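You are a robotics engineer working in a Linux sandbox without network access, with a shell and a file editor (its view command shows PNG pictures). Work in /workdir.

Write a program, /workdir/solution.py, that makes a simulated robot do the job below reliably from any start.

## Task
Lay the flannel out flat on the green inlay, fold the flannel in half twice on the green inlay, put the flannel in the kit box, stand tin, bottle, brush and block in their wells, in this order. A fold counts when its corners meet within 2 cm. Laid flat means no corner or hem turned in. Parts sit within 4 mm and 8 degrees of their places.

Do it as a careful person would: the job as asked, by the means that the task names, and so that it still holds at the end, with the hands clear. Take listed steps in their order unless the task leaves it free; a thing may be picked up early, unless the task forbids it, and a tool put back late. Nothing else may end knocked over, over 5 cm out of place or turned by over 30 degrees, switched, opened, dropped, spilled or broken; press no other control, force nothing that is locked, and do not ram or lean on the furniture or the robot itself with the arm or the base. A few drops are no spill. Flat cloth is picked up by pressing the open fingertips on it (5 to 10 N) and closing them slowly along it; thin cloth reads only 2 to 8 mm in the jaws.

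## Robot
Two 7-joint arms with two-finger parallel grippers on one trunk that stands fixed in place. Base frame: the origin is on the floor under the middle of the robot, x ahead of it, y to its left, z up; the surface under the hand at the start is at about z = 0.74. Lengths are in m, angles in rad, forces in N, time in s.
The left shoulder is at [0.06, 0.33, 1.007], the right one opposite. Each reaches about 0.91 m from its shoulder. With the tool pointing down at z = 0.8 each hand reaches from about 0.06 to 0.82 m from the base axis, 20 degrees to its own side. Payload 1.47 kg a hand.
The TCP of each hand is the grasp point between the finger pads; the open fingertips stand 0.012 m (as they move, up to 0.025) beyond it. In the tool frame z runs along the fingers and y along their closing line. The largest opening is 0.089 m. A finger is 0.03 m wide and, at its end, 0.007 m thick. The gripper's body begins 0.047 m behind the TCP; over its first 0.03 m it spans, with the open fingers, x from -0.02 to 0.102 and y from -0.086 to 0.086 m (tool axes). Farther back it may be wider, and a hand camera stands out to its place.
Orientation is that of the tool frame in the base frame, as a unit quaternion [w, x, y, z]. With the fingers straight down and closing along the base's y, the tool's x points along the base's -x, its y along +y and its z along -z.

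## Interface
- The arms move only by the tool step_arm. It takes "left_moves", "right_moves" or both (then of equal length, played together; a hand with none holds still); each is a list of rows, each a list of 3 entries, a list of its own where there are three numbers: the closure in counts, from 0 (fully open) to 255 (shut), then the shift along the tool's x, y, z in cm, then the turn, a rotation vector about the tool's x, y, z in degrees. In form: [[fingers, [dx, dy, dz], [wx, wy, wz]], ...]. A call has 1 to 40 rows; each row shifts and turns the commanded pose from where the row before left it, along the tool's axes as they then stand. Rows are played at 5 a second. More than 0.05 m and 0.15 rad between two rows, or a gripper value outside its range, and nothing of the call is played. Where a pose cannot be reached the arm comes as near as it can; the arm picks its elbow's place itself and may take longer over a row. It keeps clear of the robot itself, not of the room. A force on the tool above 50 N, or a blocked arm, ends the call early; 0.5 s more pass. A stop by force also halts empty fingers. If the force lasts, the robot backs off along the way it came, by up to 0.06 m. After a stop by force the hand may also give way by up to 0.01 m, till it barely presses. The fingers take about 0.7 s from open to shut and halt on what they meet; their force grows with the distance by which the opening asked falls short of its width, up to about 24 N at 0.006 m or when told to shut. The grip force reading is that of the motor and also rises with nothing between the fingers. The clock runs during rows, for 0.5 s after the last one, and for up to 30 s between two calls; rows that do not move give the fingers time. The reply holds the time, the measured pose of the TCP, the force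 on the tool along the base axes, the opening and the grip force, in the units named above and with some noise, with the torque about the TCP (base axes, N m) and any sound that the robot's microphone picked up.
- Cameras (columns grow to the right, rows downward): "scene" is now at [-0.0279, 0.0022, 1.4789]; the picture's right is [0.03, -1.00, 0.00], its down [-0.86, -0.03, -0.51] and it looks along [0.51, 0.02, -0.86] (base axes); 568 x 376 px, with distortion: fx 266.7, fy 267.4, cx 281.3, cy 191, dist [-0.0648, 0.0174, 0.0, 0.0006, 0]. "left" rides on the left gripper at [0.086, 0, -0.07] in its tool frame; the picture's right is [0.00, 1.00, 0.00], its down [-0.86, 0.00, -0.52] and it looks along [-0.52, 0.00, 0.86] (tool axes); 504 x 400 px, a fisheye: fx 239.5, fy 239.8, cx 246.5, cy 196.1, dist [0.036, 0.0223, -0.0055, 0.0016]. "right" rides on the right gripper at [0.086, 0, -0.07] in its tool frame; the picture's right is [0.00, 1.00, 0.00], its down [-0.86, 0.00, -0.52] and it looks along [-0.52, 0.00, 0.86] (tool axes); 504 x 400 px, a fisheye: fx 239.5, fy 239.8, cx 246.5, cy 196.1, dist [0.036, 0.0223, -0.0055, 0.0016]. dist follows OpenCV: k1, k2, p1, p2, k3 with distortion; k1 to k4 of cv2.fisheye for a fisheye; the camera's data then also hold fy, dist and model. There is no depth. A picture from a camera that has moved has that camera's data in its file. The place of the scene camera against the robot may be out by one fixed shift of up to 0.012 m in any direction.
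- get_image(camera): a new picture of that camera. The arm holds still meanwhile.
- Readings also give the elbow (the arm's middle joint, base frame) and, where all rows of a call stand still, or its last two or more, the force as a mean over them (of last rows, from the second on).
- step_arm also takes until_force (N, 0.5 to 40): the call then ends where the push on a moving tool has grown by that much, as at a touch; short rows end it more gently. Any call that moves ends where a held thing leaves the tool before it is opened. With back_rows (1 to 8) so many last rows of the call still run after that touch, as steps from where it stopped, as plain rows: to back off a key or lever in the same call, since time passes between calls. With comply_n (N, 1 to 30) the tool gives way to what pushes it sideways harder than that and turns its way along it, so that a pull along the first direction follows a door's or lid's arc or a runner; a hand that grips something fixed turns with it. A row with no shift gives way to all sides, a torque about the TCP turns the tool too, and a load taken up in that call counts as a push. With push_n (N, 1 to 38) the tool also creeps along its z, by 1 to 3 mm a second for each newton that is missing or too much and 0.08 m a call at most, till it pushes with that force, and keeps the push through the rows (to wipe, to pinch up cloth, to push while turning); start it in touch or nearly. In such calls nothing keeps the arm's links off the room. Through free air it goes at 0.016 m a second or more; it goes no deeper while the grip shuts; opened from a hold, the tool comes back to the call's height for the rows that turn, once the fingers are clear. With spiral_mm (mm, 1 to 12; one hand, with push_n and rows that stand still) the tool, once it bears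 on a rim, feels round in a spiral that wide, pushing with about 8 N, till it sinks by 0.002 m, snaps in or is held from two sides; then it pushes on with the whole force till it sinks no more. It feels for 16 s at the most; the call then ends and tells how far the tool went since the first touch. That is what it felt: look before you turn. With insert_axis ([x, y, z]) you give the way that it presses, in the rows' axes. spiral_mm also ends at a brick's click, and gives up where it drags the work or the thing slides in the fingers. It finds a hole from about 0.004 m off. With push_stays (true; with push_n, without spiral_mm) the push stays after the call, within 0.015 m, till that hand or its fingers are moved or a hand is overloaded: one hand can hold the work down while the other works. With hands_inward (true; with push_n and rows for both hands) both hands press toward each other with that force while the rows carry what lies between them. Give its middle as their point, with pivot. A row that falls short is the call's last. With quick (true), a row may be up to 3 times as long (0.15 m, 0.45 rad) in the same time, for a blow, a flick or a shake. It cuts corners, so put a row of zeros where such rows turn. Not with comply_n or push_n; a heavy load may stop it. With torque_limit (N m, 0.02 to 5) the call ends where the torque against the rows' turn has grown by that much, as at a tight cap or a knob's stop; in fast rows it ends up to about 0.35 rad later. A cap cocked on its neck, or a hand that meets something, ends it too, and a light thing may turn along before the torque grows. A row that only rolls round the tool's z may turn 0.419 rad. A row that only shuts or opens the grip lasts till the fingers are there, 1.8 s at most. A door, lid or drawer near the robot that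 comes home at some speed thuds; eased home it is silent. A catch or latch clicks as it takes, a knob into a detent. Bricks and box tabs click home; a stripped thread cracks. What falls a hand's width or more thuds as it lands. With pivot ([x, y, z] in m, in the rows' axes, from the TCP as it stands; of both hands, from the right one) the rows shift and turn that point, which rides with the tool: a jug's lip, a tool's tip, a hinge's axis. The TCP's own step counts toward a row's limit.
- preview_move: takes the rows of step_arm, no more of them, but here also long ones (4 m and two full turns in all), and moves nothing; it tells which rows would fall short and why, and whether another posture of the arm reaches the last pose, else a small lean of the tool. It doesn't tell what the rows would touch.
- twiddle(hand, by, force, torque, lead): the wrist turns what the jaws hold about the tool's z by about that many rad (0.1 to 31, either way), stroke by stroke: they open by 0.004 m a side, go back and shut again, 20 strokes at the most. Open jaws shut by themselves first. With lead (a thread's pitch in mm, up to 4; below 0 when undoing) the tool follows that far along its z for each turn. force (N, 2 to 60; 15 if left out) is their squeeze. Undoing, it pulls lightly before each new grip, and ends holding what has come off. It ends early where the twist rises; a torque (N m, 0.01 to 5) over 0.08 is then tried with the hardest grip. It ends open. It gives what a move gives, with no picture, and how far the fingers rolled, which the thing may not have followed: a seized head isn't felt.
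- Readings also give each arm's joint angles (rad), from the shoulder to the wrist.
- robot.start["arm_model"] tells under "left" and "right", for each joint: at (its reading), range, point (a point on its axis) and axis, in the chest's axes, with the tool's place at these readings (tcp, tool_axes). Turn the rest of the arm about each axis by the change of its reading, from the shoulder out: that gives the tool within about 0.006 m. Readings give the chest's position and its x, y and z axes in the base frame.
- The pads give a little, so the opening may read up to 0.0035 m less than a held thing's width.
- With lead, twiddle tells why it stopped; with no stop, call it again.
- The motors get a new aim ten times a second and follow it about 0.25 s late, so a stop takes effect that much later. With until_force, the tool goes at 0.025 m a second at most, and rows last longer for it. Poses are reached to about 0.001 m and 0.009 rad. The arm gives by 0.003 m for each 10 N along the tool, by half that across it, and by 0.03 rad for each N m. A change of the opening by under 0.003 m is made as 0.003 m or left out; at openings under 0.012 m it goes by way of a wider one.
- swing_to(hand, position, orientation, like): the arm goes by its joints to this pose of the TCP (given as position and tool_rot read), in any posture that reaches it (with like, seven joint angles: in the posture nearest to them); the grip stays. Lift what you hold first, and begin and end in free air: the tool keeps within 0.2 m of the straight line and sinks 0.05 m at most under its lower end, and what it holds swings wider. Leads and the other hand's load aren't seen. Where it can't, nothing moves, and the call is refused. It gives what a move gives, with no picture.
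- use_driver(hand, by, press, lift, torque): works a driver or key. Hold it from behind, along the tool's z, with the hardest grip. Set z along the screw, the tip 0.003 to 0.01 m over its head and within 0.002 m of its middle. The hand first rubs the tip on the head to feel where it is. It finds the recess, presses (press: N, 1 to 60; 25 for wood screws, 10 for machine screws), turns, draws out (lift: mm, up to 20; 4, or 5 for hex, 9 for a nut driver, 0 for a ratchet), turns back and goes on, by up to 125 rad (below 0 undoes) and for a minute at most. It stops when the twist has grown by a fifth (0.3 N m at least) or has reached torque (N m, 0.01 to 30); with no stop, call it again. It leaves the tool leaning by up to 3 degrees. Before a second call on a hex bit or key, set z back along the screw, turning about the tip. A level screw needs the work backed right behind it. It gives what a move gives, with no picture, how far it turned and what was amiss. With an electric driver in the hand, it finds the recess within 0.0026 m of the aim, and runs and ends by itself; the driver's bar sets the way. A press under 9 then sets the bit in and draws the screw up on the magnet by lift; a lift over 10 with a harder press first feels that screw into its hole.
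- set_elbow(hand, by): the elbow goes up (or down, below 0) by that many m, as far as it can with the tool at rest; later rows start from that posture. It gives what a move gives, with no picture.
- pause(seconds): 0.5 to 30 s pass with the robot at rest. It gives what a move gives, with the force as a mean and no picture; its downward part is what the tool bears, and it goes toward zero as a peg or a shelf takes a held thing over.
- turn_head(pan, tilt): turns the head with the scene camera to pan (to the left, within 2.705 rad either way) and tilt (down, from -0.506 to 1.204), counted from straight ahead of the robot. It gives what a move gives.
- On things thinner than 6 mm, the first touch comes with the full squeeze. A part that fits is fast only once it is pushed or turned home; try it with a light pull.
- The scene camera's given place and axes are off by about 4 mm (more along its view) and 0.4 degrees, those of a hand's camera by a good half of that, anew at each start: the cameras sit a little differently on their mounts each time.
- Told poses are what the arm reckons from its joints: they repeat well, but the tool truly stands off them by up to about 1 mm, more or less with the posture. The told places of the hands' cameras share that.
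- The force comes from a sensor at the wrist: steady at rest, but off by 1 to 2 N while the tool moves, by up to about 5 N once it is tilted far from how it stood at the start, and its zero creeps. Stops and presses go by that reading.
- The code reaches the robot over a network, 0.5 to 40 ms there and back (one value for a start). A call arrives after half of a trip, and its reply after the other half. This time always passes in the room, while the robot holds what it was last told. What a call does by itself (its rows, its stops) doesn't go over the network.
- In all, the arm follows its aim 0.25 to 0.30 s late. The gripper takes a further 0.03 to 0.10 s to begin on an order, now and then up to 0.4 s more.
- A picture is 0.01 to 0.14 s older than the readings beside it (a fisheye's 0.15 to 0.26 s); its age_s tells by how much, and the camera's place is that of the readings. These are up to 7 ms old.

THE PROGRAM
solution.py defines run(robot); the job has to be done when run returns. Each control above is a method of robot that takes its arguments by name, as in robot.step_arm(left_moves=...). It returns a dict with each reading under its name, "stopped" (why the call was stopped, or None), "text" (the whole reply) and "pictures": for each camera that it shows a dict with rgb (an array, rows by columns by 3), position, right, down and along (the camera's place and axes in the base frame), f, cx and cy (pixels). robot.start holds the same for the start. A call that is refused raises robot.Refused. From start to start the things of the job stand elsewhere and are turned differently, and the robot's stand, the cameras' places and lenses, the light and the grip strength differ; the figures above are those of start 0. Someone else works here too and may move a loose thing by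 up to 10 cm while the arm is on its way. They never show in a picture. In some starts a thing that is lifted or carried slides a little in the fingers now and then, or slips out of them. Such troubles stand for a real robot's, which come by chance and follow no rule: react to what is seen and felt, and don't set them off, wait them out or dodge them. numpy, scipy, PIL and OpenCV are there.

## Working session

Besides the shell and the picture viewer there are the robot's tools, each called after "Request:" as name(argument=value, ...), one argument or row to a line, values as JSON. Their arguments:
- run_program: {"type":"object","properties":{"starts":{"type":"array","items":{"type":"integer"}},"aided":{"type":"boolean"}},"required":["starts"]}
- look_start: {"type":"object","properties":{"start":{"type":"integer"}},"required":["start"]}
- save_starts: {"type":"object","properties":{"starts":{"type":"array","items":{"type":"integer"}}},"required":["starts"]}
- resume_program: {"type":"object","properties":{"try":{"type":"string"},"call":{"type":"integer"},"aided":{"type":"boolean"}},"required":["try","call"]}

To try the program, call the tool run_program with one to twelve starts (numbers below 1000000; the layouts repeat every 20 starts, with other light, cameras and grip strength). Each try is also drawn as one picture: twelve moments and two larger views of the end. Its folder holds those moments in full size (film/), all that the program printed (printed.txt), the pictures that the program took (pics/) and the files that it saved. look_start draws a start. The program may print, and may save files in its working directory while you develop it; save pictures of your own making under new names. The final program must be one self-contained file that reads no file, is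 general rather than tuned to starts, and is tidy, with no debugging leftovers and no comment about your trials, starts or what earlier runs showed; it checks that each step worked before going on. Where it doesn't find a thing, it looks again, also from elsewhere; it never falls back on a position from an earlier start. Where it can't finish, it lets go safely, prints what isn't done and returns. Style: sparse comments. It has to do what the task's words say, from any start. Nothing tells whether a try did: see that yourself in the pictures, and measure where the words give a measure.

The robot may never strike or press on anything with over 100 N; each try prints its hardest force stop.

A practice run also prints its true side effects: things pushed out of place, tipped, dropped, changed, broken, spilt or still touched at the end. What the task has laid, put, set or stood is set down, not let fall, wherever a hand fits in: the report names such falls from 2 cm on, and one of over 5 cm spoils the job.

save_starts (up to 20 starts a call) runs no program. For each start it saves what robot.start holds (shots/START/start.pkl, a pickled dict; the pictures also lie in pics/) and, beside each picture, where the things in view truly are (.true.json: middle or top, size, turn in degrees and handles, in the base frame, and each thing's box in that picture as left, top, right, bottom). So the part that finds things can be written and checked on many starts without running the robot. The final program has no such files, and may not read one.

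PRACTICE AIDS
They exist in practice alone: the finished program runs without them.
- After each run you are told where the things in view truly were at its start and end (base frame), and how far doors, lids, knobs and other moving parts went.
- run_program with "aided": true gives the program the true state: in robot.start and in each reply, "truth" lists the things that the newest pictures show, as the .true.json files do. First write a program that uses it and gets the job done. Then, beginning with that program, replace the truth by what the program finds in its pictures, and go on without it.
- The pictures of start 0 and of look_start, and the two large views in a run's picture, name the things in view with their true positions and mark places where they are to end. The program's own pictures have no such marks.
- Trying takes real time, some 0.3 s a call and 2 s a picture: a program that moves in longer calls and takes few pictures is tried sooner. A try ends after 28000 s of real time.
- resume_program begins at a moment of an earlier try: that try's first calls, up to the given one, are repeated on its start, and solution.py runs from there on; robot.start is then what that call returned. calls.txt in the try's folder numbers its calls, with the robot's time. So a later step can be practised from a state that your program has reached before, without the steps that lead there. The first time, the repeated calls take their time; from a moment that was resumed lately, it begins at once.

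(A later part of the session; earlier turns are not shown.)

```bash
cd /workdir && cat src/50_cloth.py src/60_box.py src/70_things.py
```

```text
SIDE = 0.30
TIP = 0.025


class Shape:
    """The flannel's silhouette on the table, with its pointed places."""

    def __init__(self, grid, mask):
        self.grid, self.mask = grid, mask
        self.area = mask.sum() * grid.cell ** 2
        self.mid = grid.xy[mask].mean(0)
        line = ndimage.gaussian_filter1d(grid.outline(mask), 1.0, axis=0, mode='wrap')
        if np.sum(line[:, 0] * np.roll(line[:, 1], -1) - line[:, 1] * np.roll(line[:, 0], -1)) < 0:
            line = line[::-1]
        arc = np.r_[0, np.cumsum(np.linalg.norm(np.diff(line, axis=0, append=line[:1]), axis=1))]
        even = np.arange(0, arc[-1], 0.002)
        self.line = np.stack([np.interp(even, arc, np.r_[c, c[0]]) for c in line.T], -1)

    def cover(self, xy, radius):
        offsets = self.grid.cell * (np.argwhere(disc(radius / self.grid.cell)) - np.ceil(radius / self.grid.cell))
        return float(self.grid.read(self.mask, xy + offsets).mean())

    def tips(self, widest=140):
        """Convex vertices as (place, inward direction, angle)."""
        a, b = np.roll(self.line, 11, 0) - self.line, np.roll(self.line, -11, 0) - self.line
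        angle = np.degrees(np.arctan2(b[:, 0] * a[:, 1] - b[:, 1] * a[:, 0], np.sum(a * b, 1))) % 360
        peaks = np.flatnonzero((angle == ndimage.minimum_filter1d(angle, 19, mode='wrap')) & (angle < widest))
        return [(self.line[i], unit(unit(a[i]) + unit(b[i])), angle[i]) for i in peaks]

    def pinch_near(self, xy, closing, opening, share=0.6):
        """The pinch nearest to a place at which both fingertips stand on cloth."""
        steps = np.arange(-0.06, 0.0601, 0.002)
        spots = xy + np.stack(np.meshgrid(steps, steps), -1).reshape(-1, 2)
        pad = np.array([u * across(closing) + v * closing for u in np.linspace(-0.014, 0.014, 8) for v in (-0.002, 0.002)])
        stand = [self.grid.read(self.mask, spots[:, None] + pad + s * (opening / 2 + 0.003) * closing).mean(1)
                 for s in (-1, 1)]
        cost = np.linalg.norm(spots - xy, axis=1) + 0.3 * np.maximum(share - np.minimum(*stand), 0)
        return spots[np.argmin(cost)]


def cloth_plan(table, cam):
    """Plan views of where a picture shows the flannel, and of where it can tell."""
    grid = table.grid
    sure = (cam.blue < -0.52) & (cam.red > 0.2) & (cam.red < 0.56) & (cam.value > 25) & ~cam.hidden
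    likely = (cam.red > 0.19) & (cam.blue < -0.2) & (cam.value > 12)
    sure = grid.warp(cam, sure, table.z) > 0.5
    likely = grid.warp(cam, likely, table.z) > 0.5
    on_inlay = np.all((grid.xy > table.low + 0.02) & (grid.xy < table.high - 0.02), -1)
    sure = largest(grow(shrink(sure, 1), 2)) & sure
    mask = sure | (likely & on_inlay & grow(sure, 5))
    mask = ndimage.binary_fill_holes(shrink(grow(mask, 1.5), 1.5))
    return largest(mask), grid.warp(cam, cam.hidden, table.z, 1.0) < 0.5


def box_distance(points, half):
    d = np.abs(points) - half
    return np.linalg.norm(np.maximum(d, 0), axis=-1) + np.minimum(d.max(-1), 0)


class Box:
    """The kit box. In its own frame the row of wells runs along x and the insert lies toward y."""

    HALF = np.array([0.106, 0.136])
    RIM, INSERT, FLOOR = 0.03, 0.027, 0.006
    BAY, BAY_HALF = np.array([0.0, -0.033]), np.array([0.1, 0.097])
    ROW = 0.097
    WELLS = {'tin': (-0.066, 0.023), 'bottle': (-0.016, 0.012), 'brush': (0.029, 0.018), 'block': (0.075, 0.0135)}

    def __init__(self, mid, yaw, z):
        self.mid, self.yaw, self.z = np.array(mid, float), float(yaw), z
        self.seen = {}

    def world(self, uv):
        return self.mid + np.asarray(uv) @ spin(self.yaw)[:2, :2].T

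    def local(self, xy):
        return (np.asarray(xy)[..., :2] - self.mid) @ spin(self.yaw)[:2, :2]

    def well(self, name):
        return self.world((self.WELLS[name][0], self.ROW))

    def distance(self, points):
        uv, z = self.local(points), points[..., 2:] - self.z
        outer = box_distance(np.concatenate([uv, z], -1), np.r_[self.HALF, self.RIM])
        bay = box_distance(np.concatenate([uv - self.BAY, z - 1 - self.FLOOR], -1), np.r_[self.BAY_HALF, 1])
        return np.maximum(outer, -bay)

    @classmethod
    def search(cls, table, cam):
        """The box in one picture, by its dark insert beside the pale bay; None if it doesn't show."""
        grid = Grid((table.low[0] - 0.1, table.rig.wall), table.high + (0.2, 0.0), 0.004)
        grey = (np.abs(cam.red - 0.15) < 0.2) & (np.abs(cam.blue - 0.1) < 0.17)
        dark = grey & (cam.level < 0.58) & (cam.red + cam.blue > 0.1) & ~cam.hidden
        pale = (cam.red > 0.15) & (cam.red < 0.39) & (cam.blue < -0.12) | (cam.blue < -0.55)
        dark, pale = (grid.warp(cam, image, table.z + cls.INSERT) for image in (dark, pale))
        steps = np.arange(-64, 65) * grid.cell
        offsets = np.stack(np.meshgrid(steps, steps, indexing='ij'), -1)
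        best = (0.0, None)
        for yaw in range(0, 360, 4):
            uv = offsets @ spin(yaw)[:2, :2]
            insert = box_distance(uv, (0.1, 0.033))
            bay = box_distance(uv + (0, 0.13), (0.09, 0.08)) < 0
            ring = (insert > 0.004) & (insert < 0.016)
            kernel = (insert < 0) / np.sum(insert < 0) - ring / ring.sum()
            score = cv2.filter2D(dark, -1, kernel, borderType=cv2.BORDER_CONSTANT)
            score += 0.4 * cv2.filter2D(pale, -1, bay / bay.sum(), borderType=cv2.BORDER_CONSTANT)
            if score.max() > best[0]:
                row = grid.world(np.unravel_index(np.argmax(score), score.shape))
                best = (score.max(), cls(row - cls.ROW * toward(yaw + 90), yaw, table.z))
        return best[1] if best[0] > 0.8 else None

    def edges(self):
        """Points and outward normals, in the box's frame, of each well's mouth and of the insert's outline."""
        def rectangle(mid, half, n):
            sides = [(toward(a), across(toward(a))) for a in (0, 90, 180, 270)]
            points = [mid + out * half + s * run * half for out, run in sides for s in np.linspace(-0.75, 0.75, n)]
            return np.array(points), np.repeat([out for out, _ in sides], n, 0)

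        rays = np.array([toward(a) for a in range(0, 360, 10)])
        edges = {name: ((u, self.ROW) + radius * rays, rays) for name, (u, radius) in self.WELLS.items()}
        u, half = self.WELLS['block']
        edges['block'] = rectangle(np.array([u, self.ROW]), half, 9)
        edges['insert'] = rectangle(np.array([0, self.ROW]), np.array([0.1, 0.033]), 16)
        return edges

    def refine(self, cam, empty):
        """Fit the box to the edges of its insert and of the empty wells; tells whether the fit is good."""
        light = cv2.GaussianBlur(cam.rgb.mean(-1), (0, 0), 0.6)
        edges = {name: edge for name, edge in self.edges().items() if name == 'insert' or name in empty}
        names = np.concatenate([[name] * len(points) for name, (points, _) in edges.items()])
        points, normals = (np.vstack(part) for part in zip(*edges.values()))
        outline = names == 'insert'
        swing = np.sum(normals * ((points - (0, self.ROW)) @ [[0, 1], [-1, 0]]), 1)
        rates = np.c_[normals, swing, outline, ~outline]  # per shift, turn, and blur of the two kinds of edge
        damping = np.diag([0.01, 0.01, 1e-5, 1.0, 1.0])
        for reach, outline_weight in ((0.009, 1.0), (0.005, 1.0), (0.003, 0.3), (0.0025, 0.15)):
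            steps = np.arange(-reach, reach + 1e-6, 0.00025)
            lines = self.world(points[:, None] + steps[:, None] * normals[:, None])
            lines = np.dstack([lines, np.full(lines.shape[:2], self.z + self.INSERT)])
            profile = cam.sample(light, lines)
            slope = ndimage.gaussian_filter1d(profile, 2.0, axis=1, order=1, mode='nearest') / 0.25
            slope /= profile.min(1, keepdims=True) + 10
            peak = slope.argmax(1)
            inner = lines[np.arange(len(peak)), np.maximum(peak - 8, 0)]
            found = (slope.max(1) > np.where(outline, 0.15, 0.04)) & (peak > 1) & (peak < len(steps) - 2)
            found &= (cam.sample(cam.level, inner) < 0.7) & (cam.sample(cam.hidden, lines, 1.0).max(1) == 0)
            found &= outline | (cam.sample(cam.level, lines[:, -1]) < 0.6)
            hides_face = (normals[:, 1] < -0.9) & (self.local(cam.pos)[1] < 0.05)
            found &= ~(outline & hides_face)
            if found.sum() < 20:
                return False
            weight = np.where(outline, outline_weight, 1.0) * found
            shift = np.zeros(5)
            for _ in range(8):
                w = weight / np.hypot(1, (steps[peak] - rates @ shift) / (0.2 * reach)) ** 2
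                shift = np.linalg.solve((rates.T * w) @ rates + damping, (rates.T * w) @ steps[peak])
            row = self.world(shift[:2] + (0, self.ROW))
            self.yaw += np.degrees(shift[2])
            self.mid = row - self.ROW * toward(self.yaw + 90)
        good = found & (np.abs(steps[peak] - rates @ shift) < np.where(outline, 0.0015, 0.0007))
        self.seen = {name: good[names == name].mean() for name in edges}
        return max(self.seen.values()) > 0.45 and self.seen['insert'] > 0.2


def lathe(*rings):
    return np.array([at(radius * toward(a), z) for radius, z in rings for a in range(0, 360, 15)])


def colour(cam, name):
    """How much each pixel looks like a part's colour, from 0 to 1."""
    red, blue = cam.red, cam.blue
    if name == 'label':
        tests = ramp(blue - red, 0.1, 0.5), ramp(blue, 0.12, 0.3)
    elif name == 'teal':
        tests = ramp(red, -0.1, -0.5), ramp(blue, 0.35, 0.2)
    elif name == 'white or teal':
        bright = np.maximum(ramp(cam.level, 0.42, 0.62), ramp(red, -0.1, -0.3))
        not_green = np.maximum(ramp(np.abs(red), 0.04, 0.13), ramp(cam.level, 0.95, 1.15))
        tests = ramp(blue, -0.2, -0.03), ramp(blue, 0.35, 0.2), ramp(red, 0.45, 0.3), bright, not_green
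    elif name == 'handle':
        tests = ramp(red, 0.45, 0.54), ramp(blue, -0.31, -0.44), ramp(blue, -0.8, -0.65)
    elif name == 'bristle':
        tests = ramp(blue, -0.21, -0.14), ramp(blue, 0.02, -0.04), ramp(red, 0.08, 0.17), ramp(red, 0.43, 0.33)
    else:
        tests = ramp(red, 0.25, 0.5), ramp(blue, -0.16, 0.06)
    return np.minimum.reduce(tests) * ~cam.hidden


class Kind:
    """One of the four things: its size, the height of the fingertips on it, and its convex parts by colour."""

    def __init__(self, name, width, length, hold, key, parts):
        self.name, self.width, self.length, self.hold, self.key, self.parts = name, width, length, hold, key, parts
        self.square = name == 'block'
        radius = width / 2 * (1.4 if self.square else 1.0)
        self.skin = lathe(*[(radius, z * length) for z in (-0.5, -0.17, 0.17, 0.5)])[::2]

    def sunk(self, depth):
        """The part of it that shows above a well."""
        parts = [(name, np.maximum(vertices, (-1, -1, depth - self.length / 2))) for name, vertices in self.parts]
        return Kind(self.name, self.width, self.length, self.hold, self.key, parts)


KINDS = [
    Kind('tin', 0.044, 0.034, 0.022, 'label', [('label', lathe((0.02, 0.0168), (0.02, 0.017)))]),
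    Kind('bottle', 0.022, 0.072, 0.036, 'teal', [
        ('white or teal', lathe((0.011, -0.036), (0.011, 0.017), (0.008, 0.023))),
        ('teal', lathe((0.008, 0.023), (0.008, 0.036)))]),
    Kind('brush', 0.034, 0.054, 0.024, 'handle', [
        ('handle', lathe((0.017, -0.027), (0.017, 0.009), (0.014, 0.013))),
        ('bristle', lathe((0.013, 0.013), (0.0135, 0.027)))]),
    Kind('block', 0.025, 0.06, 0.03, 'pink', [('pink', (np.argwhere(np.ones((2, 2, 2))) - 0.5) * (0.025, 0.025, 0.06))])]


class Peep:
    """A square-on cut of a picture around a place, measured in metres at that place."""

    def __init__(self, cam, kind, spot, cell):
        self.eye, self.range, self.soft = cam.pos, norm(spot - cam.pos), 1.5 * cell
        along = unit(spot - cam.pos)
        right = unit(np.cross(cam.rot[:, 1], along))
        self.rot = np.array([right, np.cross(along, right), along]).T
        steps = np.arange(-0.07, 0.07, cell)
        uv = np.stack(np.meshgrid(steps, steps), -1)
        points = spot + uv @ self.rot[:, :2].T
        shown = ~grow(cam.sample(cam.hidden, points, 1.0) > 0, 1)
        blur = 0.6 * cell / self.range * cam.f[0]
        self.maps = np.array([cam.sample(cv2.GaussianBlur(colour(cam, name), (0, 0), blur), points)[shown]
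                              for name, _ in kind.parts])
        self.uv = uv[shown]

    def keep(self, which):
        self.uv, self.maps = self.uv[which], self.maps[:, which]

    def outside(self, vertices):
        q = (vertices - self.eye) @ self.rot
        flat = q[:, :2] / q[:, 2:] * self.range
        hull = flat[cv2.convexHull(np.float32(flat * 1000), returnPoints=False)[:, 0]]
        normals = (np.roll(hull, -1, 0) - hull) @ [[0, -1], [1, 0]]
        normals /= np.linalg.norm(normals, axis=1, keepdims=True) + 1e-12
        return (self.uv @ normals.T - np.sum(hull * normals, 1)).max(1)

    def paint(self, thing, swell=0.0):
        parts = [vertices @ thing.axes.T + thing.mid for _, vertices in thing.kind.parts]
        cover = np.array([ramp(self.outside(part) - swell, self.soft, -self.soft) for part in parts])
        if len(parts) == 2:
            joint = thing.mid + thing.axis * thing.kind.parts[1][1][0, 2]
            front = int((self.eye - joint) @ thing.axis > 0)
            cover[1 - front] *= 1 - cover[front]
        return cover


class Thing:
    """A thing's pose: its middle, and its axes with z from its foot to its top."""

    def __init__(self, kind, mid, axes, match=1.0):
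        self.kind, self.mid, self.axes, self.match = kind, np.array(mid, float), axes, match
        self.axis = axes[:, 2]
        self.tilt = float(np.degrees(np.arccos(np.clip(self.axis[2], -1, 1))))
        self.drop = kind.length / 2 * abs(self.axis[2]) + kind.width / 2 * norm(self.axis[:2])

    def moved(self, shift, R=np.eye(3)):
        return Thing(self.kind, self.mid + shift, R @ self.axes, self.match)

    def carried(self, p, R):
        """Its pose in the world if this is its pose in a tool that stands at p, R."""
        return Thing(self.kind, p + R @ self.mid, R @ self.axes, self.match)

    def held_from(self, p, R):
        return self.carried(-R.T @ p, R.T)

    def distance(self, points):
        q, r, h = (points - self.mid) @ self.axes, self.kind.width / 2, self.kind.length / 2
        if self.kind.square:
            return box_distance(q, (r, r, h))
        return box_distance(np.stack([np.hypot(q[..., 0], q[..., 1]), q[..., 2]], -1), (r, h))

    def fitted(self, peeps, rounds, stiffness=0.02):
        """The nearby pose that best explains the colours in the pictures; stiffness is per mm and per degree."""
        scale = np.r_[[0.001] * 3, [np.radians(1)] * 3, 0.001]
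        stiffness = np.r_[np.broadcast_to(stiffness, 6), 2.0]

        def posed(v):
            return Thing(self.kind, self.mid + v[:3] * scale[:3], turn(v[3:6] * scale[3:6]) @ self.axes)

        def misfit(v):
            thing = posed(v)
            return np.concatenate([(p.paint(thing, v[6] * scale[6]) - p.maps).ravel() for p in peeps] + [v * stiffness])

        v, damping = np.zeros(7), 0.01
        error = misfit(v)
        for _ in range(rounds):
            J = np.array([(misfit(v + step) - error) / 0.1 for step in 0.1 * np.eye(7)])
            for _ in range(4):
                step = -np.linalg.solve(J @ J.T + damping * np.eye(7), J @ error)
                trial = misfit(v + step)
                if norm(trial) < norm(error):
                    break
                damping *= 10
            else:
                break
            v, error, damping = v + step, trial, damping / 3
            if np.abs(step).max() < 0.05:
                break
        thing = posed(v)
        painted = [(p.paint(thing), p.maps) for p in peeps]
        thing.gain = sum(np.sum(c * (2 * m - c)) for c, m in painted)
        thing.match = min(np.sum(c * m) / (np.sum(c * c) + 1e-6) for c, m in painted)
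        return thing

    def sharpened(self, cams, stiffness=0.02):
        peeps = [Peep(cam, self.kind, self.mid, 0.0008) for cam in cams]
        for peep in peeps:
            parts = [np.abs(peep.outside(vertices @ self.axes.T + self.mid)) for _, vertices in self.kind.parts]
            peep.keep(np.min(parts, 0) < 0.005)
        return self.fitted(peeps, 12, stiffness)


def sight(table, cam, kind, near=None):
    """The line of sight to the biggest patch of a thing's telling colour on the table, or None."""
    labels, n = ndimage.label(colour(cam, kind.key) > 0.6)
    best = (0.00007, None)
    for k, window in enumerate(ndimage.find_objects(labels), 1):
        px = (np.argwhere(labels[window] == k) + [window[0].start, window[1].start])[:, ::-1]
        if len(px) < 6:
            continue
        spot = cam.on_plane(px.mean(0), table.z + 0.03)
        area = len(px) * (norm(spot - cam.pos) / cam.f[0]) ** 2
        on_table = table.low[0] - 0.05 < spot[0] < table.high[0] + 0.2 and table.rig.wall < spot[1] < table.high[1] + 0.08
        if on_table and best[0] < area < 0.005 and (near is None or norm(spot[:2] - near[:2]) < 0.09):
            best = (area, unit(spot - cam.pos))
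    return best[1]


def locate(table, cams, kind, near=None):
    """A thing's pose from pictures taken at different places; None if fewer than two show it."""
    rays = [(cam, ray) for cam in cams for ray in [sight(table, cam, kind, near)] if ray is not None]
    if len(rays) < 2:
        return None
    A, b = 0.01 * np.outer(UP, UP), 0.01 * UP * (table.z + 0.03)
    for cam, ray in rays:
        square = np.eye(3) - np.outer(ray, ray)
        A, b = A + square, b + square @ cam.pos
    spot = np.linalg.solve(A, b)
    cams = [cam for cam, _ in rays]
    peeps = [Peep(cam, kind, spot, 0.003) for cam in cams]
    lying = [spin(a) @ turn([0, 1.3, 0]) for a in range(0, 180 if kind.square else 360, 45)]
    starts = [Thing(kind, spot - R[:, 2] * (0.017 if kind.name in ('tin', 'bottle') else 0), R)
              for R in [np.eye(3), spin(45)] + lying]
    fits = sorted((start.fitted(peeps, 5) for start in starts), key=lambda thing: -thing.gain)
    thing = max((fit.fitted(peeps, 12) for fit in fits[:3]), key=lambda thing: thing.gain).sharpened(cams)
    if (kind.square or kind.name == 'tin') and thing.axis[2] < 0:
        thing = thing.moved(thing.axis * (0 if kind.square else 0.034), turn(np.pi * thing.axes[:, 0]))
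    return thing if thing.match > 0.45 and -0.008 < thing.mid[2] - thing.drop - table.z < 0.05 else None
```

```bash
cd /workdir && cat src/72_scene.py src/75_stow.py
```

```text
class Scene:
    """What is known of the box and the four things, kept up by the right hand's camera."""

    LOOKOUTS = [(-0.02, -0.36, 0.42, 0), (0.12, -0.2, 0.32, 30), (0.1, -0.46, 0.32, 0), (-0.12, -0.2, 0.34, 60),
                (0.02, 0.0, 0.34, 30), (-0.1, -0.45, 0.34, 90), (0.05, 0.12, 0.3, 60), (0.2, -0.34, 0.26, 0)]

    def __init__(self, table):
        self.table, self.rig = table, table.rig
        self.box = None
        self.things = {}
        self.stowed = []

    def survey(self, wanted=()):
        """Look over the table, from more and more places until the box and the wanted things show."""
        cams, box, things = [], None, {}
        for dx, dy, height, heading in self.LOOKOUTS:
            cam = self.table.view('right', self.table.mid + (dx, dy), height, heading)
            if cam is None:
                continue
            cams.append(cam)
            box = box or self.spot_box(cam)
            if len(cams) < 3:
                continue
            for kind in KINDS:
                if kind.name not in things and kind.name not in self.stowed:
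                    thing = locate(self.table, cams, kind)
                    if thing:
                        things[kind.name] = thing
            if box and all(name in things for name in wanted):
                break
        if box is None:
            raise Trouble('the kit box is not to be seen')
        self.box, self.things = box, things

    def spot_box(self, cam):
        box = Box.search(self.table, cam)
        return box if box and box.refine(cam, self.empty_wells()) else None

    def empty_wells(self):
        return [name for name in Box.WELLS if name not in self.stowed]

    def around(self, xy):
        """Close pictures of a place from three sides."""
        cams = []
        azimuth = self.rig.azimuth('right', xy)
        offsets = [-115, 0, 115]
        if wrap(aim_of(self.rig.axes('right'))[0] - azimuth) > 0:
            offsets.reverse()
        for offset in offsets:
            heading = azimuth + offset
            p = at(xy + 0.025 * toward(heading), self.table.z + 0.125)
            try:
                pose = self.rig.reach('right', lambda R: p, heading)
            except Unreachable:
                continue
            if self.rig.fly({'right': [(*pose, 0.0887)]}):
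                cams.append(self.table.look('right'))
        return cams

    def inspect(self, kind):
        """A thing's pose from close by."""
        for _ in range(4):
            known = self.things.get(kind.name)
            if known:
                thing = locate(self.table, self.around(known.mid[:2]), kind, known.mid)
                if thing:
                    self.things[kind.name] = thing
                    if norm(thing.mid - known.mid) < 0.03:
                        return thing
                    continue
            self.survey([kind.name])
        raise Trouble('the %s is not to be found' % kind.name)

    def study_box(self, *wells):
        """Fit the box from close pictures around some of its wells, and give the pictures."""
        for _ in range(3):
            spot = np.mean([self.box.well(name) for name in wells], 0)
            cams = self.around(spot)
            fits = [Box(self.box.mid, self.box.yaw, self.box.z) for _ in cams]
            fits = [box for box, cam in zip(fits, cams) if box.refine(cam, self.empty_wells())]
            if len(fits) >= 2 and np.ptp([box.well(wells[-1]) for box in fits], axis=0).max() < 0.005:
                self.box = Box(np.mean([box.mid for box in fits], 0), np.mean([box.yaw for box in fits]), self.box.z)
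                return cams
            self.survey()
        raise Trouble('the wells are not to be seen')

    def seat(self, kind, yaw=0.0):
        """A thing's pose when it stands in its well."""
        z = self.table.z + Box.FLOOR + kind.length / 2
        return Thing(kind, at(self.box.well(kind.name), z), spin(self.box.yaw + yaw))

    def is_seated(self, kind, cams):
        seat = self.seat(kind.sunk(Box.INSERT - Box.FLOOR))
        thing = seat.fitted([Peep(cam, seat.kind, seat.mid, 0.002) for cam in cams], 10, 0.1)
        off = thing.mid - seat.mid
        return thing.match > 0.45 and norm(off[:2]) < 0.004 and abs(off[2]) < 0.007 and thing.tilt < 9

    def distance(self, points, skip=None):
        """From points to the box and to the things that stand about."""
        things = [thing for name, thing in self.things.items() if name != skip]
        things += [self.seat(kind) for kind in KINDS if kind.name in self.stowed]
        return np.min([solid.distance(points) for solid in [self.box, *things]], 0)

    def clearance(self, hand, q, opening, skip=None, held=None):
        """The least gap from an arm, and from what it holds, to the things on the table and to the table."""
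        p, R = self.rig.chain[hand].frames(q)[:2]
        points, radii = (part[2:] for part in self.rig.balls(hand, q, opening))
        gap = np.min(points[:, 2] - radii) - self.table.z
        fingers = finger_balls(opening)
        fine = np.vstack([fingers, [(0.102, y, -0.047, 0.002) for y in (-0.025, 0.025)]])
        if held:
            skin = held.kind.skin @ held.axes.T + held.mid
            fine = np.vstack([fine, np.c_[skin, np.zeros(len(skin))]])
            gap = min(gap, np.min((p + skin @ R.T)[:, 2]) - self.table.z)
        points, radii = np.vstack([points, p + fine[:, :3] @ R.T]), np.r_[radii, fine[:, 3]]
        return min(gap, np.min(self.distance(points, skip) - radii))


class Stower:
    """Stands the four things in their wells with the right hand."""

    def __init__(self, scene):
        self.scene, self.table, self.rig = scene, scene.table, scene.rig

    def grasp_pose(self, thing, side, pitch):
        """Tool pose that closes across a thing, toward a side of it, pitched off its axis toward the camera."""
        kind, axis = thing.kind, thing.axis
        y = thing.axes @ at(toward(side), 0)
        x = np.cross(axis, y)
        s, c = np.sin(np.radians(pitch)), np.cos(np.radians(pitch))
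        R = np.array([x * c + axis * s, y, x * s - axis * c]).T
        tip = thing.mid + axis * (kind.hold - kind.length / 2)
        if abs(pitch) > 25:
            beyond = x * np.sign(pitch)
            depth = np.clip(tip[2] - self.table.z - 0.003, 0.006, 0.012)
            tip = tip + beyond * (depth - 0.015 * c)
        return tip - fingertip(kind.width) * R[:, 2], R

    def room(self, kind, p, R, opening, way):
        """The least gap of the hand at a pose and on its way in or out; None if the arm can't take it."""
        gaps = []
        for back in (0.0, 0.025, 0.06):
            if not self.rig.comfortable('right', p + back * way, R):
                return None
            q = self.rig.posture('right', p + back * way, R)
            gaps.append(self.scene.clearance('right', q, opening, skip=kind.name))
        return min(gaps)

    def grasps(self, thing, pitches):
        """Grasps that the arm can take clear of all else, the best first."""
        found = []
        level = bearing((np.cross(UP, thing.axis) @ thing.axes)[:2]) if thing.tilt > 1 and not thing.kind.square else 0
        for rank, pitch in enumerate(pitches):
            for side in level + np.arange(0, 360, 90 if thing.kind.square else 15):
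                p, R = self.grasp_pose(thing, side, pitch)
                if R[2, 2] > -0.5 or abs(R[2, 1]) > (0.72 if thing.kind.square else 0.3):
                    continue
                gap = self.room(thing.kind, p, R, thing.kind.width + 0.016, -R[:, 2])
                if gap is not None and gap > 0.001:
                    twist = abs(wrap(aim_of(R)[0] - self.rig.azimuth('right', p)))
                    found.append((0.003 * rank + 0.02 * abs(R[2, 1]) + twist * 2e-5 - min(gap, 0.012), p, R))
        return [(p, R) for _, p, R in sorted(found, key=lambda grasp: grasp[0])]

    def goal_pose(self, held, goal):
        R = goal.axes @ held.axes.T
        return goal.mid - R @ held.mid, R

    def way(self, held, start, goal, floor):
        """The lowest clear way of a held thing from a tool pose to over its goal, as waypoints; or None."""
        kind = held.kind
        (p0, R0), (p1, R1) = start, self.goal_pose(held, goal)
        gap = self.room(kind, p1, R1, kind.width + 0.008, UP)
        if gap is None or gap < -0.001:
            return None
        q = {'left': self.rig.joints('left'), 'right': self.rig.posture('right', p0, R0)}
        if q['right'] is None:
            return None
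        low0, low1 = (thing.mid[2] - thing.drop for thing in (held.carried(p0, R0), goal))
        aside = at(across(unit((p1 - p0)[:2])), 0)
        for height in (0.025, 0.043, 0.056, 0.075, 0.096, 0.13):
            if height < floor or self.table.z + height < low0 + 0.005:
                continue
            a, b = p0 + UP * (self.table.z + height - low0), p1 + UP * (self.table.z + height - low1)
            for swerve in (0.0, 0.06, -0.06, 0.12, -0.12):
                half = self.rig.route({'right': [(b, R1)]}, 1.0, 0.2, {'right': (a, R0, 0.0)})['right']
                points = [(a, R0), ((a + b) / 2 + swerve * aside, half[len(half) // 2][1]), (b, R1)]
                poses = self.rig.route({'right': points[1:]}, 0.015, 0.1, {'right': (a, R0, kind.width)})
                gap, end = self.rig.rehearse(poses, q, lambda *arm: self.scene.clearance(*arm, kind.name, held))
                if gap == -1.0 and swerve == 0.0:
                    return None
                if gap > 0.008:
                    return points
        return None

    def seats(self, held):
        """A held thing's poses in its well, those first at which the fingers close across the row."""
        kind = held.kind
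        closing = bearing(held.axes[1, :2])
        yaws = np.arange(0, 360, 90) if kind.square else np.arange(0, 360, 30) - closing

        def cost(yaw):
            p, R = self.goal_pose(held, self.scene.seat(kind, yaw))
            return abs(wrap(closing + yaw - 90, 180)) + 0.2 * abs(wrap(aim_of(R)[0] - self.rig.azimuth('right', p)))

        lift = max(0.0, Box.RIM + 0.0015 + 0.015 * abs(held.axis[0]) - Box.FLOOR - kind.hold)
        return [self.scene.seat(kind, yaw).moved(UP * lift) for yaw in sorted(yaws, key=cost)]

    def free_places(self, thing, lying=False):
        """Poses on the free part of the inlay, the nearest first."""
        kind = thing.kind
        spots = [self.table.mid + (dx, dy) for dx in (-0.14, -0.06, 0.02, 0.1) for dy in (-0.14, -0.06, 0.02, 0.1, 0.18)]
        spots = [xy for xy in spots if self.scene.distance(at(xy, self.table.z + 0.02), kind.name) > 0.085]
        rest, z = (turn([0, np.pi / 2, 0]), kind.width / 2) if lying else (np.eye(3), kind.length / 2)
        return [Thing(kind, at(xy, self.table.z + z), spin(yaw) @ rest)
                for xy in sorted(spots, key=lambda xy: norm(xy - thing.mid[:2]))[:6] for yaw in range(0, 360, 30)]

    def plan_stand(self, thing):
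        """A grasp and a free place for standing a thing up."""
        pitches = (0, 15, -15) if thing.tilt < 30 else (0, 35, -35, 50, 60, 70) if thing.tilt < 72 else (60, -38, 70, 52)
        for p, R in self.grasps(thing, pitches)[:6]:
            held = thing.held_from(p, R)

            def effort(goal):
                q, S = self.goal_pose(held, goal)
                return norm(q - p) - 0.2 * S[:2, 2] @ toward(self.rig.azimuth('right', q)) + 0.03 * norm(turn_of(S @ R.T))

            for goal in sorted(self.free_places(thing), key=effort)[:30]:
                if self.way(held, (p, R), goal, 0.0):
                    return (p, R), goal
        return None

    def plan_lay(self, thing):
        """A grasp and a free place where a thing will lie so that it can be stood up."""
        places = self.free_places(thing, lying=True)
        for p, R in self.grasps(thing, (90, -90, 75, -75, 105, -105, 60, -60, 120, -120))[:4]:
            held = thing.held_from(p, R)
            for place in places:
                for roll in (1, -1):
                    y = np.cross(UP, place.axis) * roll
                    goal = Thing(thing.kind, place.mid, np.array([np.cross(y, place.axis), y, place.axis]).T @
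                                 np.array([np.cross(R[:, 1], thing.axis), R[:, 1], thing.axis]) @ thing.axes)
                    if self.goal_pose(held, goal)[1][2, 2] < -0.8 and self.way(held, (p, R), goal, 0.0):
                        if self.plan_stand(goal):
                            return (p, R), goal
        return None

    def plan_seat(self, thing):
        for pitch in (0, 10, -10, 20, -20):
            for p, R in self.grasps(thing, [pitch])[:4]:
                held = thing.held_from(p, R)
                for goal in self.seats(held):
                    if self.way(held, (p, R), goal, Box.RIM):
                        return (p, R), goal
        return None

    def feel(self, p, R, force, near=0.01):
        """Go to a pose, the last of the way slowly and only as far as a touch; tells whether it touched."""
        offset = self.rig.place('right') - p
        poses = self.rig.route({'right': [(p + unit(offset) * min(near, norm(offset)), R)]}, 0.005)['right']
        start = {'right': poses[-1]}
        poses += self.rig.route({'right': [(p, R)]}, 0.0012, start=start)['right']
        return bool(self.rig.play({'right': poses}, until_force=force))

    def see_held(self, held):
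        """The pose in the hand as the hand's camera shows it, fitted from the expected one."""
        cam = self.table.look('right')
        p, R = self.rig.place('right'), self.rig.axes('right')
        thing = held.carried(p, R)
        thing = thing.fitted([Peep(cam, held.kind, thing.mid, 0.002)], 8, 0.3).sharpened([cam], 0.3)
        return thing.held_from(p, R), cam

    def pick(self, thing, p, R):
        """Take a thing; False if it isn't there any more or the grip fails."""
        kind, rig = thing.kind, self.rig
        over = p - 0.06 * R[:, 2]
        high = at(over, max(over[2], self.table.z + 0.125))
        if not rig.fly({'right': [(high, R, kind.width + 0.016)]}):
            return False
        cam = self.table.look('right')
        seen = thing.fitted([Peep(cam, kind, thing.mid, 0.002)], 6, 0.5)
        if seen.match < 0.4 or norm(seen.mid - thing.mid) > 0.005:
            return False
        rig.move({'right': [(over, R)]}, 0.02)
        self.feel(p, R, 5)
        if norm(rig.place('right') - p) < 0.006:
            rig.grip({'right': kind.width - 0.008}, rows=3, rest=2)
            if abs(rig.width('right') - kind.width + 0.001) < 0.004:
                return True
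        self.let_go(kind)
        return False

    def let_go(self, kind):
        rig = self.rig
        rig.grip({'right': max(kind.width + 0.008, rig.width('right') + 0.005)}, rest=2)
        p, R = rig.place('right'), rig.axes('right')
        back = p - 0.045 * R[:, 2]
        rig.move({'right': [(back, None), (at(back, max(back[2], self.table.z + 0.125)), None)]}, 0.015)

    def holds(self, kind):
        return abs(self.rig.width('right') - kind.width + 0.001) < 0.004

    def carry(self, held, goal, floor):
        rig = self.rig
        points = self.way(held, (rig.place('right'), rig.axes('right')), goal, floor)
        if points is None:
            return False
        rig.move({'right': points}, 0.02, 0.1)
        return self.holds(held.kind) and rig.arrived({'right': points})

    def set_down(self, held, goal):
        p, R = self.goal_pose(held, goal)
        self.feel(p - UP * 0.006, R, 3, near=0.014)
        self.scene.things[held.kind.name] = held.carried(self.rig.place('right'), self.rig.axes('right'))
        self.let_go(held.kind)

    def insert(self, held, goal):
        """Lower a held thing into its well, feeling for it if need be; tells whether it went in."""
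        rig = self.rig
        p, R = self.goal_pose(held, goal)
        mouth = self.table.z + Box.INSERT - (goal.mid[2] - goal.drop)
        rig.move({'right': [(p + UP * (mouth + 0.008), R)]}, 0.01, 0.05, rest=1)
        self.feel(p - UP * 0.001, R, 3, near=0.03)
        if rig.place('right')[2] - p[2] > 0.005:
            rows = [[counts(rig.opening['right']), [0, 0, 0], [0, 0, 0]]] * 3
            rig.call('step_arm', right_moves=rows, push_n=8, spiral_mm=4, insert_axis=(-UP @ R).tolist())
        return rig.place('right')[2] - p[2] < 0.005

    def stow(self, kind):
        scene = self.scene
        for _ in range(8):
            thing = scene.inspect(kind)
            plan = None
            if thing.tilt < 5:
                thing = thing.moved(0, turn(np.cross(thing.axis, UP)))
                plan = self.plan_seat(thing)
            to_well = plan is not None
            plan = plan or self.plan_stand(thing) or self.plan_lay(thing)
            if plan is None:
                raise Trouble('there is no way to take the %s' % kind.name)
            grasp, goal = plan
            if not self.pick(thing, *grasp):
                continue
            held = thing.held_from(self.rig.place('right'), self.rig.axes('right'))
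            before, _ = self.see_held(held)
            if not self.carry(held, goal, Box.RIM if to_well else 0.0):
                self.let_go(kind)
                continue
            after, cam = self.see_held(held)
            if not to_well:
                self.set_down(held, goal)
                continue
            self.insert(held, goal)
            self.let_go(kind)
            scene.things.pop(kind.name)
            scene.stowed.append(kind.name)
            if scene.is_seated(kind, scene.study_box(kind.name, *scene.empty_wells()[:1])):
                return
            scene.stowed.pop()
        raise Trouble('the %s is not in its well' % kind.name)
```

```bash
cd /workdir && cat dev/harness.py dev/h2.py dev/e17.py dev/off.py dev/dry.py dev/dryrun.py mk.sh show.sh; nproc; free -g
```

```text
import time, pickle, os
LOG=open('log.txt','w')
def log(*a):
    print(*[np.round(x,3).tolist() if isinstance(x,np.ndarray) else (round(x,4) if isinstance(x,float) else x) for x in a],file=LOG,flush=True)
SIG={0: [0.3876, 0.0573, 1.0599, 0.3857, -0.2556, 1.0872], 1: [0.3799, 0.0943, 1.0846, 0.4148, -0.2048, 1.0568], 2: [0.4628, -0.0019, 1.0597, 0.3746, -0.272, 1.0838], 3: [0.4435, 0.131, 0.9928, 0.4373, -0.3595, 1.0657], 4: [0.5456, 0.023, 1.0247, 0.4425, -0.3324, 1.0427], 5: [0.458, 0.0667, 1.0228, 0.4466, -0.4063, 1.0471], 6: [0.459, 0.1976, 1.0661, 0.4168, -0.201, 1.0218], 7: [0.4353, 0.1566, 1.0369, 0.4126, -0.2095, 1.0839], 8: [0.5431, 0.2445, 0.9837, 0.4229, -0.1883, 1.0356], 9: [0.4124, 0.2106, 1.0703, 0.4273, -0.1774, 1.0203], 10: [0.4446, 0.128, 1.0173, 0.4519, -0.3261, 0.9855], 11: [0.3824, 0.0851, 1.0727, 0.4457, -0.3304, 0.9954], 12: [0.382, 0.0863, 1.0654, 0.4189, -0.1965, 1.0215], 13: [0.4242, 0.1855, 1.0547, 0.4494, -0.2082, 0.9867], 14: [0.4311, 0.1686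, 1.0001, 0.5445, -0.2361, 0.9974], 15: [0.4528, 0.096, 1.0515, 0.4699, -0.4212, 1.0164], 16: [0.3804, 0.0925, 1.0735, 0.4689, -0.2561, 1.003], 17: [0.3783, 0.1026, 1.0764, 0.4141, -0.206, 1.0503], 18: [0.445, 0.1275, 1.0225, 0.4028, -0.2274, 1.0442], 19: [0.4343, 0.158, 0.996, 0.4686, -0.256, 0.9996]}
def layout(robot):
    v=np.array(robot.start['left_position']+robot.start['right_position'])
    return min(SIG,key=lambda k:np.linalg.norm(v-SIG[k]))
STATE={'n':0,'truth':None,'tag':'','t0':time.time()}
_call=Rig.call
def call(self,name,**k):
    t=time.time(); STATE['n']+=1
    try: r=_call(self,name,**k)
    except self.robot.Refused as e:
        log('#',STATE['n'],name,'REFUSED',e); raise
    if r.get('truth'): STATE['truth']=r['truth']
    extra=[l for l in r['text'].split('head pan')[-1].split('\n')[1:] if not l.startswith('stopped')] if 'head pan' in r['text'] else ''
    hs=[h for h in HANDS if h+'_moves' in k or k.get('hand')==h]
    log('#',STATE['n'],name,k.get('camera',''),'t=%s'%r.get('t'),'(%.0f)'%(time.time()-t),(r.get('stopped') or '')[:110],extra or '',
        *['%s %s F%s w%s/%s'%(h[0],r[h+'_position'],r[h+'_force'],r[h+'_gripper_width'],r[h+'_finger_force']) for h in hs if h+'_position' in r])
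    if name=='get_image':
        pickle.dump({'pic':r['pictures'][k['camera']],'cam':k['camera'],'truth':r.get('truth'),'last':{a:b for a,b in self.now.items() if a not in('pictures','arm_model')}},open('p%03d_%s.pkl'%(STATE['n'],STATE['tag'] or k['camera']),'wb'))
    return r
Rig.call=call
_play=Rig.play
def play(self,poses,**k):
    why=_play(self,poses,**k)
    off={h:norm(self.place(h)-p[-1][0]) for h,p in poses.items()}
    if not why and max(off.values())>0.004 and not k.get('push_n'): log('   SHORT',{h:round(v,3) for h,v in off.items()},[l for l in self.now['text'].split('\n') if not l.startswith(('left_','right_','chest','head','t:'))],*[self.joints(h) for h in off])
    return why
Rig.play=play
def true(name,top=False):
    for x in STATE['truth'] or []:
        if x['name']==name and (name!='kit box' or ('top' in x)==top): return x
def corners(say=True):
    f=true('flannel')
    if f and say: log('   TRUE cloth',f['own_corners'],f['lies_open'],f['top_z'],{k:v for k,v in f.items() if k not in('own_corners','lies_open','top_z','name','corners','centre')})
    return f and np.array(f['own_corners'])
def snap(rig,cam,tag):
    STATE['tag']=tag; c=rig.look(cam); STATE['tag']=''; return c
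def boot(robot,n):
    "rig and table at a resumed moment of start n"
    s=pickle.load(open('/workdir/shots/%d/start.pkl'%n,'rb'))
    robot.start.setdefault('arm_model',s['arm_model'])
    if 'left_position' not in robot.start: robot.start.update(robot.pause(seconds=0.5))
    rig=Rig(robot); t=Table(rig); t.survey(t.read(Cam(s['pictures']['scene']),'scene')); STATE['truth']=robot.start.get('truth'); return rig,t
FULL={'tin':'polish tin','bottle':'cleaner bottle','brush':'round brush','block':'buffing block'}
def cmp(th):
    x=th and true(FULL[th.kind.name])
    return th and (th.kind.name,np.round(th.mid,4).tolist(),'tilt %.1f match %.2f'%(th.tilt,th.match),x and ('err',np.round((th.mid-x['centre'])*1e3,1).tolist(),x['tilt']))
def wrapm(cls,name,after,tag=None):
    f=getattr(cls,name)
    def g(self,*a,**k):
        if tag: STATE['tag']=tag
        r=f(self,*a,**k); after(self,r,*a); return r
    setattr(cls,name,g)
wrapm(Scene,'survey',lambda s,r,*a:log('SURVEY',s.box.mid,s.box.yaw,*[cmp(t) for t in s.things.values()]),'survey')
wrapm(Scene,'inspect',lambda s,r,*a:log('INSPECT',cmp(r)),'insp')
wrapm(Scene,'study_box',lambda s,r,*a:log('BOX',s.box.mid.round(4).tolist(),s.box.yaw,true('kit box') and true('kit box')['centre']),'box')
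wrapm(Scene,'is_seated',lambda s,r,k,c:log('SEATED',r,k.name,s.box.well(k.name).round(4).tolist(),true(FULL[k.name])))
for nm in('seat','stand','lay'): wrapm(Stower,'plan_'+nm,lambda s,r,th,nm=nm:log('PLAN',nm,r and (np.round(th.held_from(*r[0]).axis,2).tolist(),np.round(r[1].mid,3).tolist(),round(aim_of(r[0][1])[0]))))
wrapm(Stower,'pick',lambda s,r,*a:log('PICK',r),'pre')
wrapm(Stower,'see_held',lambda s,r,h:log('HELD',(r[0].mid-h.mid)*1e3,np.degrees(np.cross(h.axis,r[0].axis)),r[0].match,cmp(h.carried(s.rig.place('right'),s.rig.axes('right')))),'held')
wrapm(Stower,'carry',lambda s,r,*a:log('CARRY',r))
wrapm(Stower,'insert',lambda s,r,*a:log('INSERT',r))
def cloth_obstacle(t,cam):
    m=cloth_plan(t,cam)[0]; g=t.grid; d=(ndimage.distance_transform_edt(~m)*g.cell).astype(np.float32); f=Scene.distance
    def distance(self,points,skip=None):
        ij=np.clip(np.round(g.index(points)).astype(int),0,np.array(g.shape)-1)
        return np.minimum(f(self,points,skip),np.hypot(d[ij[...,0],ij[...,1]],np.maximum(points[...,2]-0.77,0))+0.02)
    Scene.distance=distance
def run(robot):
    STATE['truth']=robot.start.get('truth'); rig=Rig(robot); t=Table(rig)
    t.survey(t.read(Cam(robot.start['pictures']['scene']),'scene')); STATE['tag']='cal'; t.calibrate()
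    cloth_obstacle(t,t.view('left',t.mid+[-0.05,0],0.42,0)); t.park('left')
    sc=Scene(t); st=Stower(sc)
    try:
        sc.survey([k.name for k in KINDS]); sc.study_box('tin')
        for kind in KINDS: st.stow(kind)
    except Trouble as e: log('TROUBLE',e); print('trouble',e)
    t.park('right')
import glob
for f in sorted(glob.glob('/workdir/src/*.py')): exec(open(f).read())
exec(open('/workdir/dev/tools.py').read().replace("exec(open('/workdir/dev/cam.py').read())",""))
class Fake:
    Refused=Exception
    def __init__(s,i): s.start=pickle.load(open(f'/workdir/shots/{i}/start.pkl','rb'))
    def get_image(s,camera): return {'pictures':s.start['pictures']}
def plan_img(grid,cam,z=0.74): return np.ascontiguousarray(np.clip(grid.warp(cam,cam.rgb,z),0,255).astype(np.uint8)[::-1,::-1,::-1])
def ppx(grid,xy):
    ij=grid.index(xy); return (int(round(grid.shape[1]-1-ij[1])),int(round(grid.shape[0]-1-ij[0])))
def plans(pattern,cols,G=None,scale=1,path='/tmp/a.png',tags=None):
    "ortho views of saved pictures with true corners"
    ims=[];lb=[]
    for run in sorted(glob.glob(pattern),key=lambda s:int(s.split('start')[-1])):
        n=int(run.split('start')[-1]); g=np.array(truth(n%20)['green inlay']['top'][:2]); grid=Grid(g-[0.27,0.27],g+[0.25,0.29],0.002); row=[]
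        for f,d in pk(run+'/p*.pkl'):
            tag=f.split('_')[-1][:-4]
            if tags and not any(tag.startswith(x) for x in tags): continue
            c=Cam(d['pic']); im=plan_img(grid,c)
            if tag=='taut': im=cv2.resize(c.rgb[:,60:460,::-1],grid.shape[::-1])
            else:
              for x in d['truth'] or []:
                if x['name']=='flannel':
                    for k,p in enumerate(x['own_corners']): cv2.circle(im,ppx(grid,p),4,(0,0,255),1); cv2.putText(im,str(k),np.add(ppx(grid,p),4),0,0.4,(255,0,0))
            row.append((im,f.split('start')[1][:-4] if tag!='start' else str(n)))
        row=row[:cols]; row+=[(np.zeros((9,9,3),np.uint8),'')]*(cols-len(row))
        ims+=[r[0] for r in row]; lb+=[r[1] for r in row]
    return ims,lb
def replay(run):
    "table with calibration from a survey run, and a reader of its pictures"
    n=int(run.split('start')[-1])%20; f=Fake(n); rig=Rig(f); t=Table(rig); t.survey(t.read(Cam(f.start['pictures']['scene']),'scene'))
    def rd(d):
        rig.now=d['last']; return t.read(Cam(d['pic']),d['cam'])
    t.fit_mounts([(d['cam'],rd(d)) for f,d in pk(run+'/p*_cal*.pkl')])
    return t,rd
exec(open('/workdir/dev/off.py').read())
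class Dry:
    "kinematics-only stand-in for the robot"
    class Refused(Exception): pass
    def __init__(s,i,q=None):
        s.start=pickle.load(open(f'/workdir/shots/{i}/start.pkl','rb')); s.rig=Rig(s); s.rig.wall=truth(i)['green inlay']['top'][1]-0.70
        s.q={h:s.rig.joints(h) for h in HANDS}; s.w={h:0.0887 for h in HANDS}; s.t=0; s.worst=1; s.short=0; s.truth=None; s.swings=0
    def reply(s,stopped=None):
        r={'stopped':stopped,'t':round(s.t,1),'text':'','truth':s.truth,'pictures':s.start['pictures']}
        for h in HANDS:
            p,R,_,_=s.rig.chain[h].frames(s.q[h]); x,y,z,w=Rotation.from_matrix(R).as_quat()
            r.update({h+'_position':np.round(p,4).tolist(),h+'_tool_rot':[w,x,y,z],h+'_joint angles':s.q[h].tolist(),h+'_gripper_width':max(s.w[h],0.0036),h+'_force':[0,0,0],h+'_finger_force':0})
        return r
    def step_arm(s,left_moves=None,right_moves=None,quick=False,**k):
        mv={h:m for h,m in zip(HANDS,(left_moves,right_moves)) if m}; pose={h:s.rig.chain[h].frames(s.q[h])[:2] for h in mv}
        assert len({len(m) for m in mv.values()})==1 and len(next(iter(mv.values())))<=40
        for rows in zip(*mv.values()):
            s.t+=0.2
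            for h,(c,d,w) in zip(mv,rows):
                f=3 if quick else 1
                assert norm(d)<=5*f and np.radians(norm(w))<=0.15*f,(d,w)
                p,R=pose[h]; pose[h]=p+R@np.array(d)/100,R@turn(np.radians(w)); s.w[h]=np.interp(-c,[-x for x in COUNTS],OPENINGS)
                q=s.rig.chain[h].solve(*pose[h],s.q[h])
                if q is None or not s.rig.chain[h].allows(q,0): s.short+=1; print('  DRY short',h,np.round(pose[h][0],3),np.round(aim_of(pose[h][1])[0]),None if q is None else np.round(q,2)); return s.reply()
                s.q[h]=q
            g=s.rig.room(s.q,s.w); s.worst=min(s.worst,g)
            if g<0: print('  DRY gap',round(g,3),[np.round(pose[h][0],3) for h in mv])
        s.t+=0.5; return s.reply()
    def swing_to(s,hand,position,orientation,like):
        q0=s.q[hand]; q1=np.array(like); s.swings+=1
        g=min(s.rig.room({**s.q,hand:q0+(q1-q0)*u},s.w) for u in np.linspace(0,1,15))
        if g<0: print('  DRY swing refused',hand,round(g,3)); raise s.Refused('near')
        s.q[hand]=q1; s.t+=3; return s.reply()
    def get_image(s,camera): return s.reply()
    def pause(s,seconds): return s.reply()
import sys
exec(open('/workdir/dev/dry.py').read())
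STATE={}
def log(*a):
    if any(isinstance(x,str) and x.isupper() for x in a) or any(x is False for x in a): print('  ',*a)
def snap(*a): pass
def corners(say=True): pass
def true(name,top=False): return truth(I)[name+(' top' if top else '')]
exec(open(sys.argv[1]).read())
for I in (map(int,sys.argv[2:]) if sys.argv[2:] else range(20)):
    r=Dry(I); run(r); print(I,'t',round(r.t),'gap',round(r.worst,3),'short',r.short,'swings',r.swings)
#!/bin/sh
cd /workdir; cat src/*.py dev/harness.py "$@" > solution.py; python3 -m py_compile solution.py; date
#!/bin/sh
# show.sh run cols scale
cd /workdir; date; cut -c1-${W:-210} runs/$1/log.txt | grep -v get_image | sed 's/step_arm  //; s/stopped in //'; python3 -c "
exec(open('/workdir/dev/off.py').read())
pksheet('/workdir/runs/$1/p*.pkl',${2:-4},${3:-0.8})"
2
               total        used        free      shared  buff/cache   available
Mem:               3           0           3           0           0           3
Swap:              0           0           0
```

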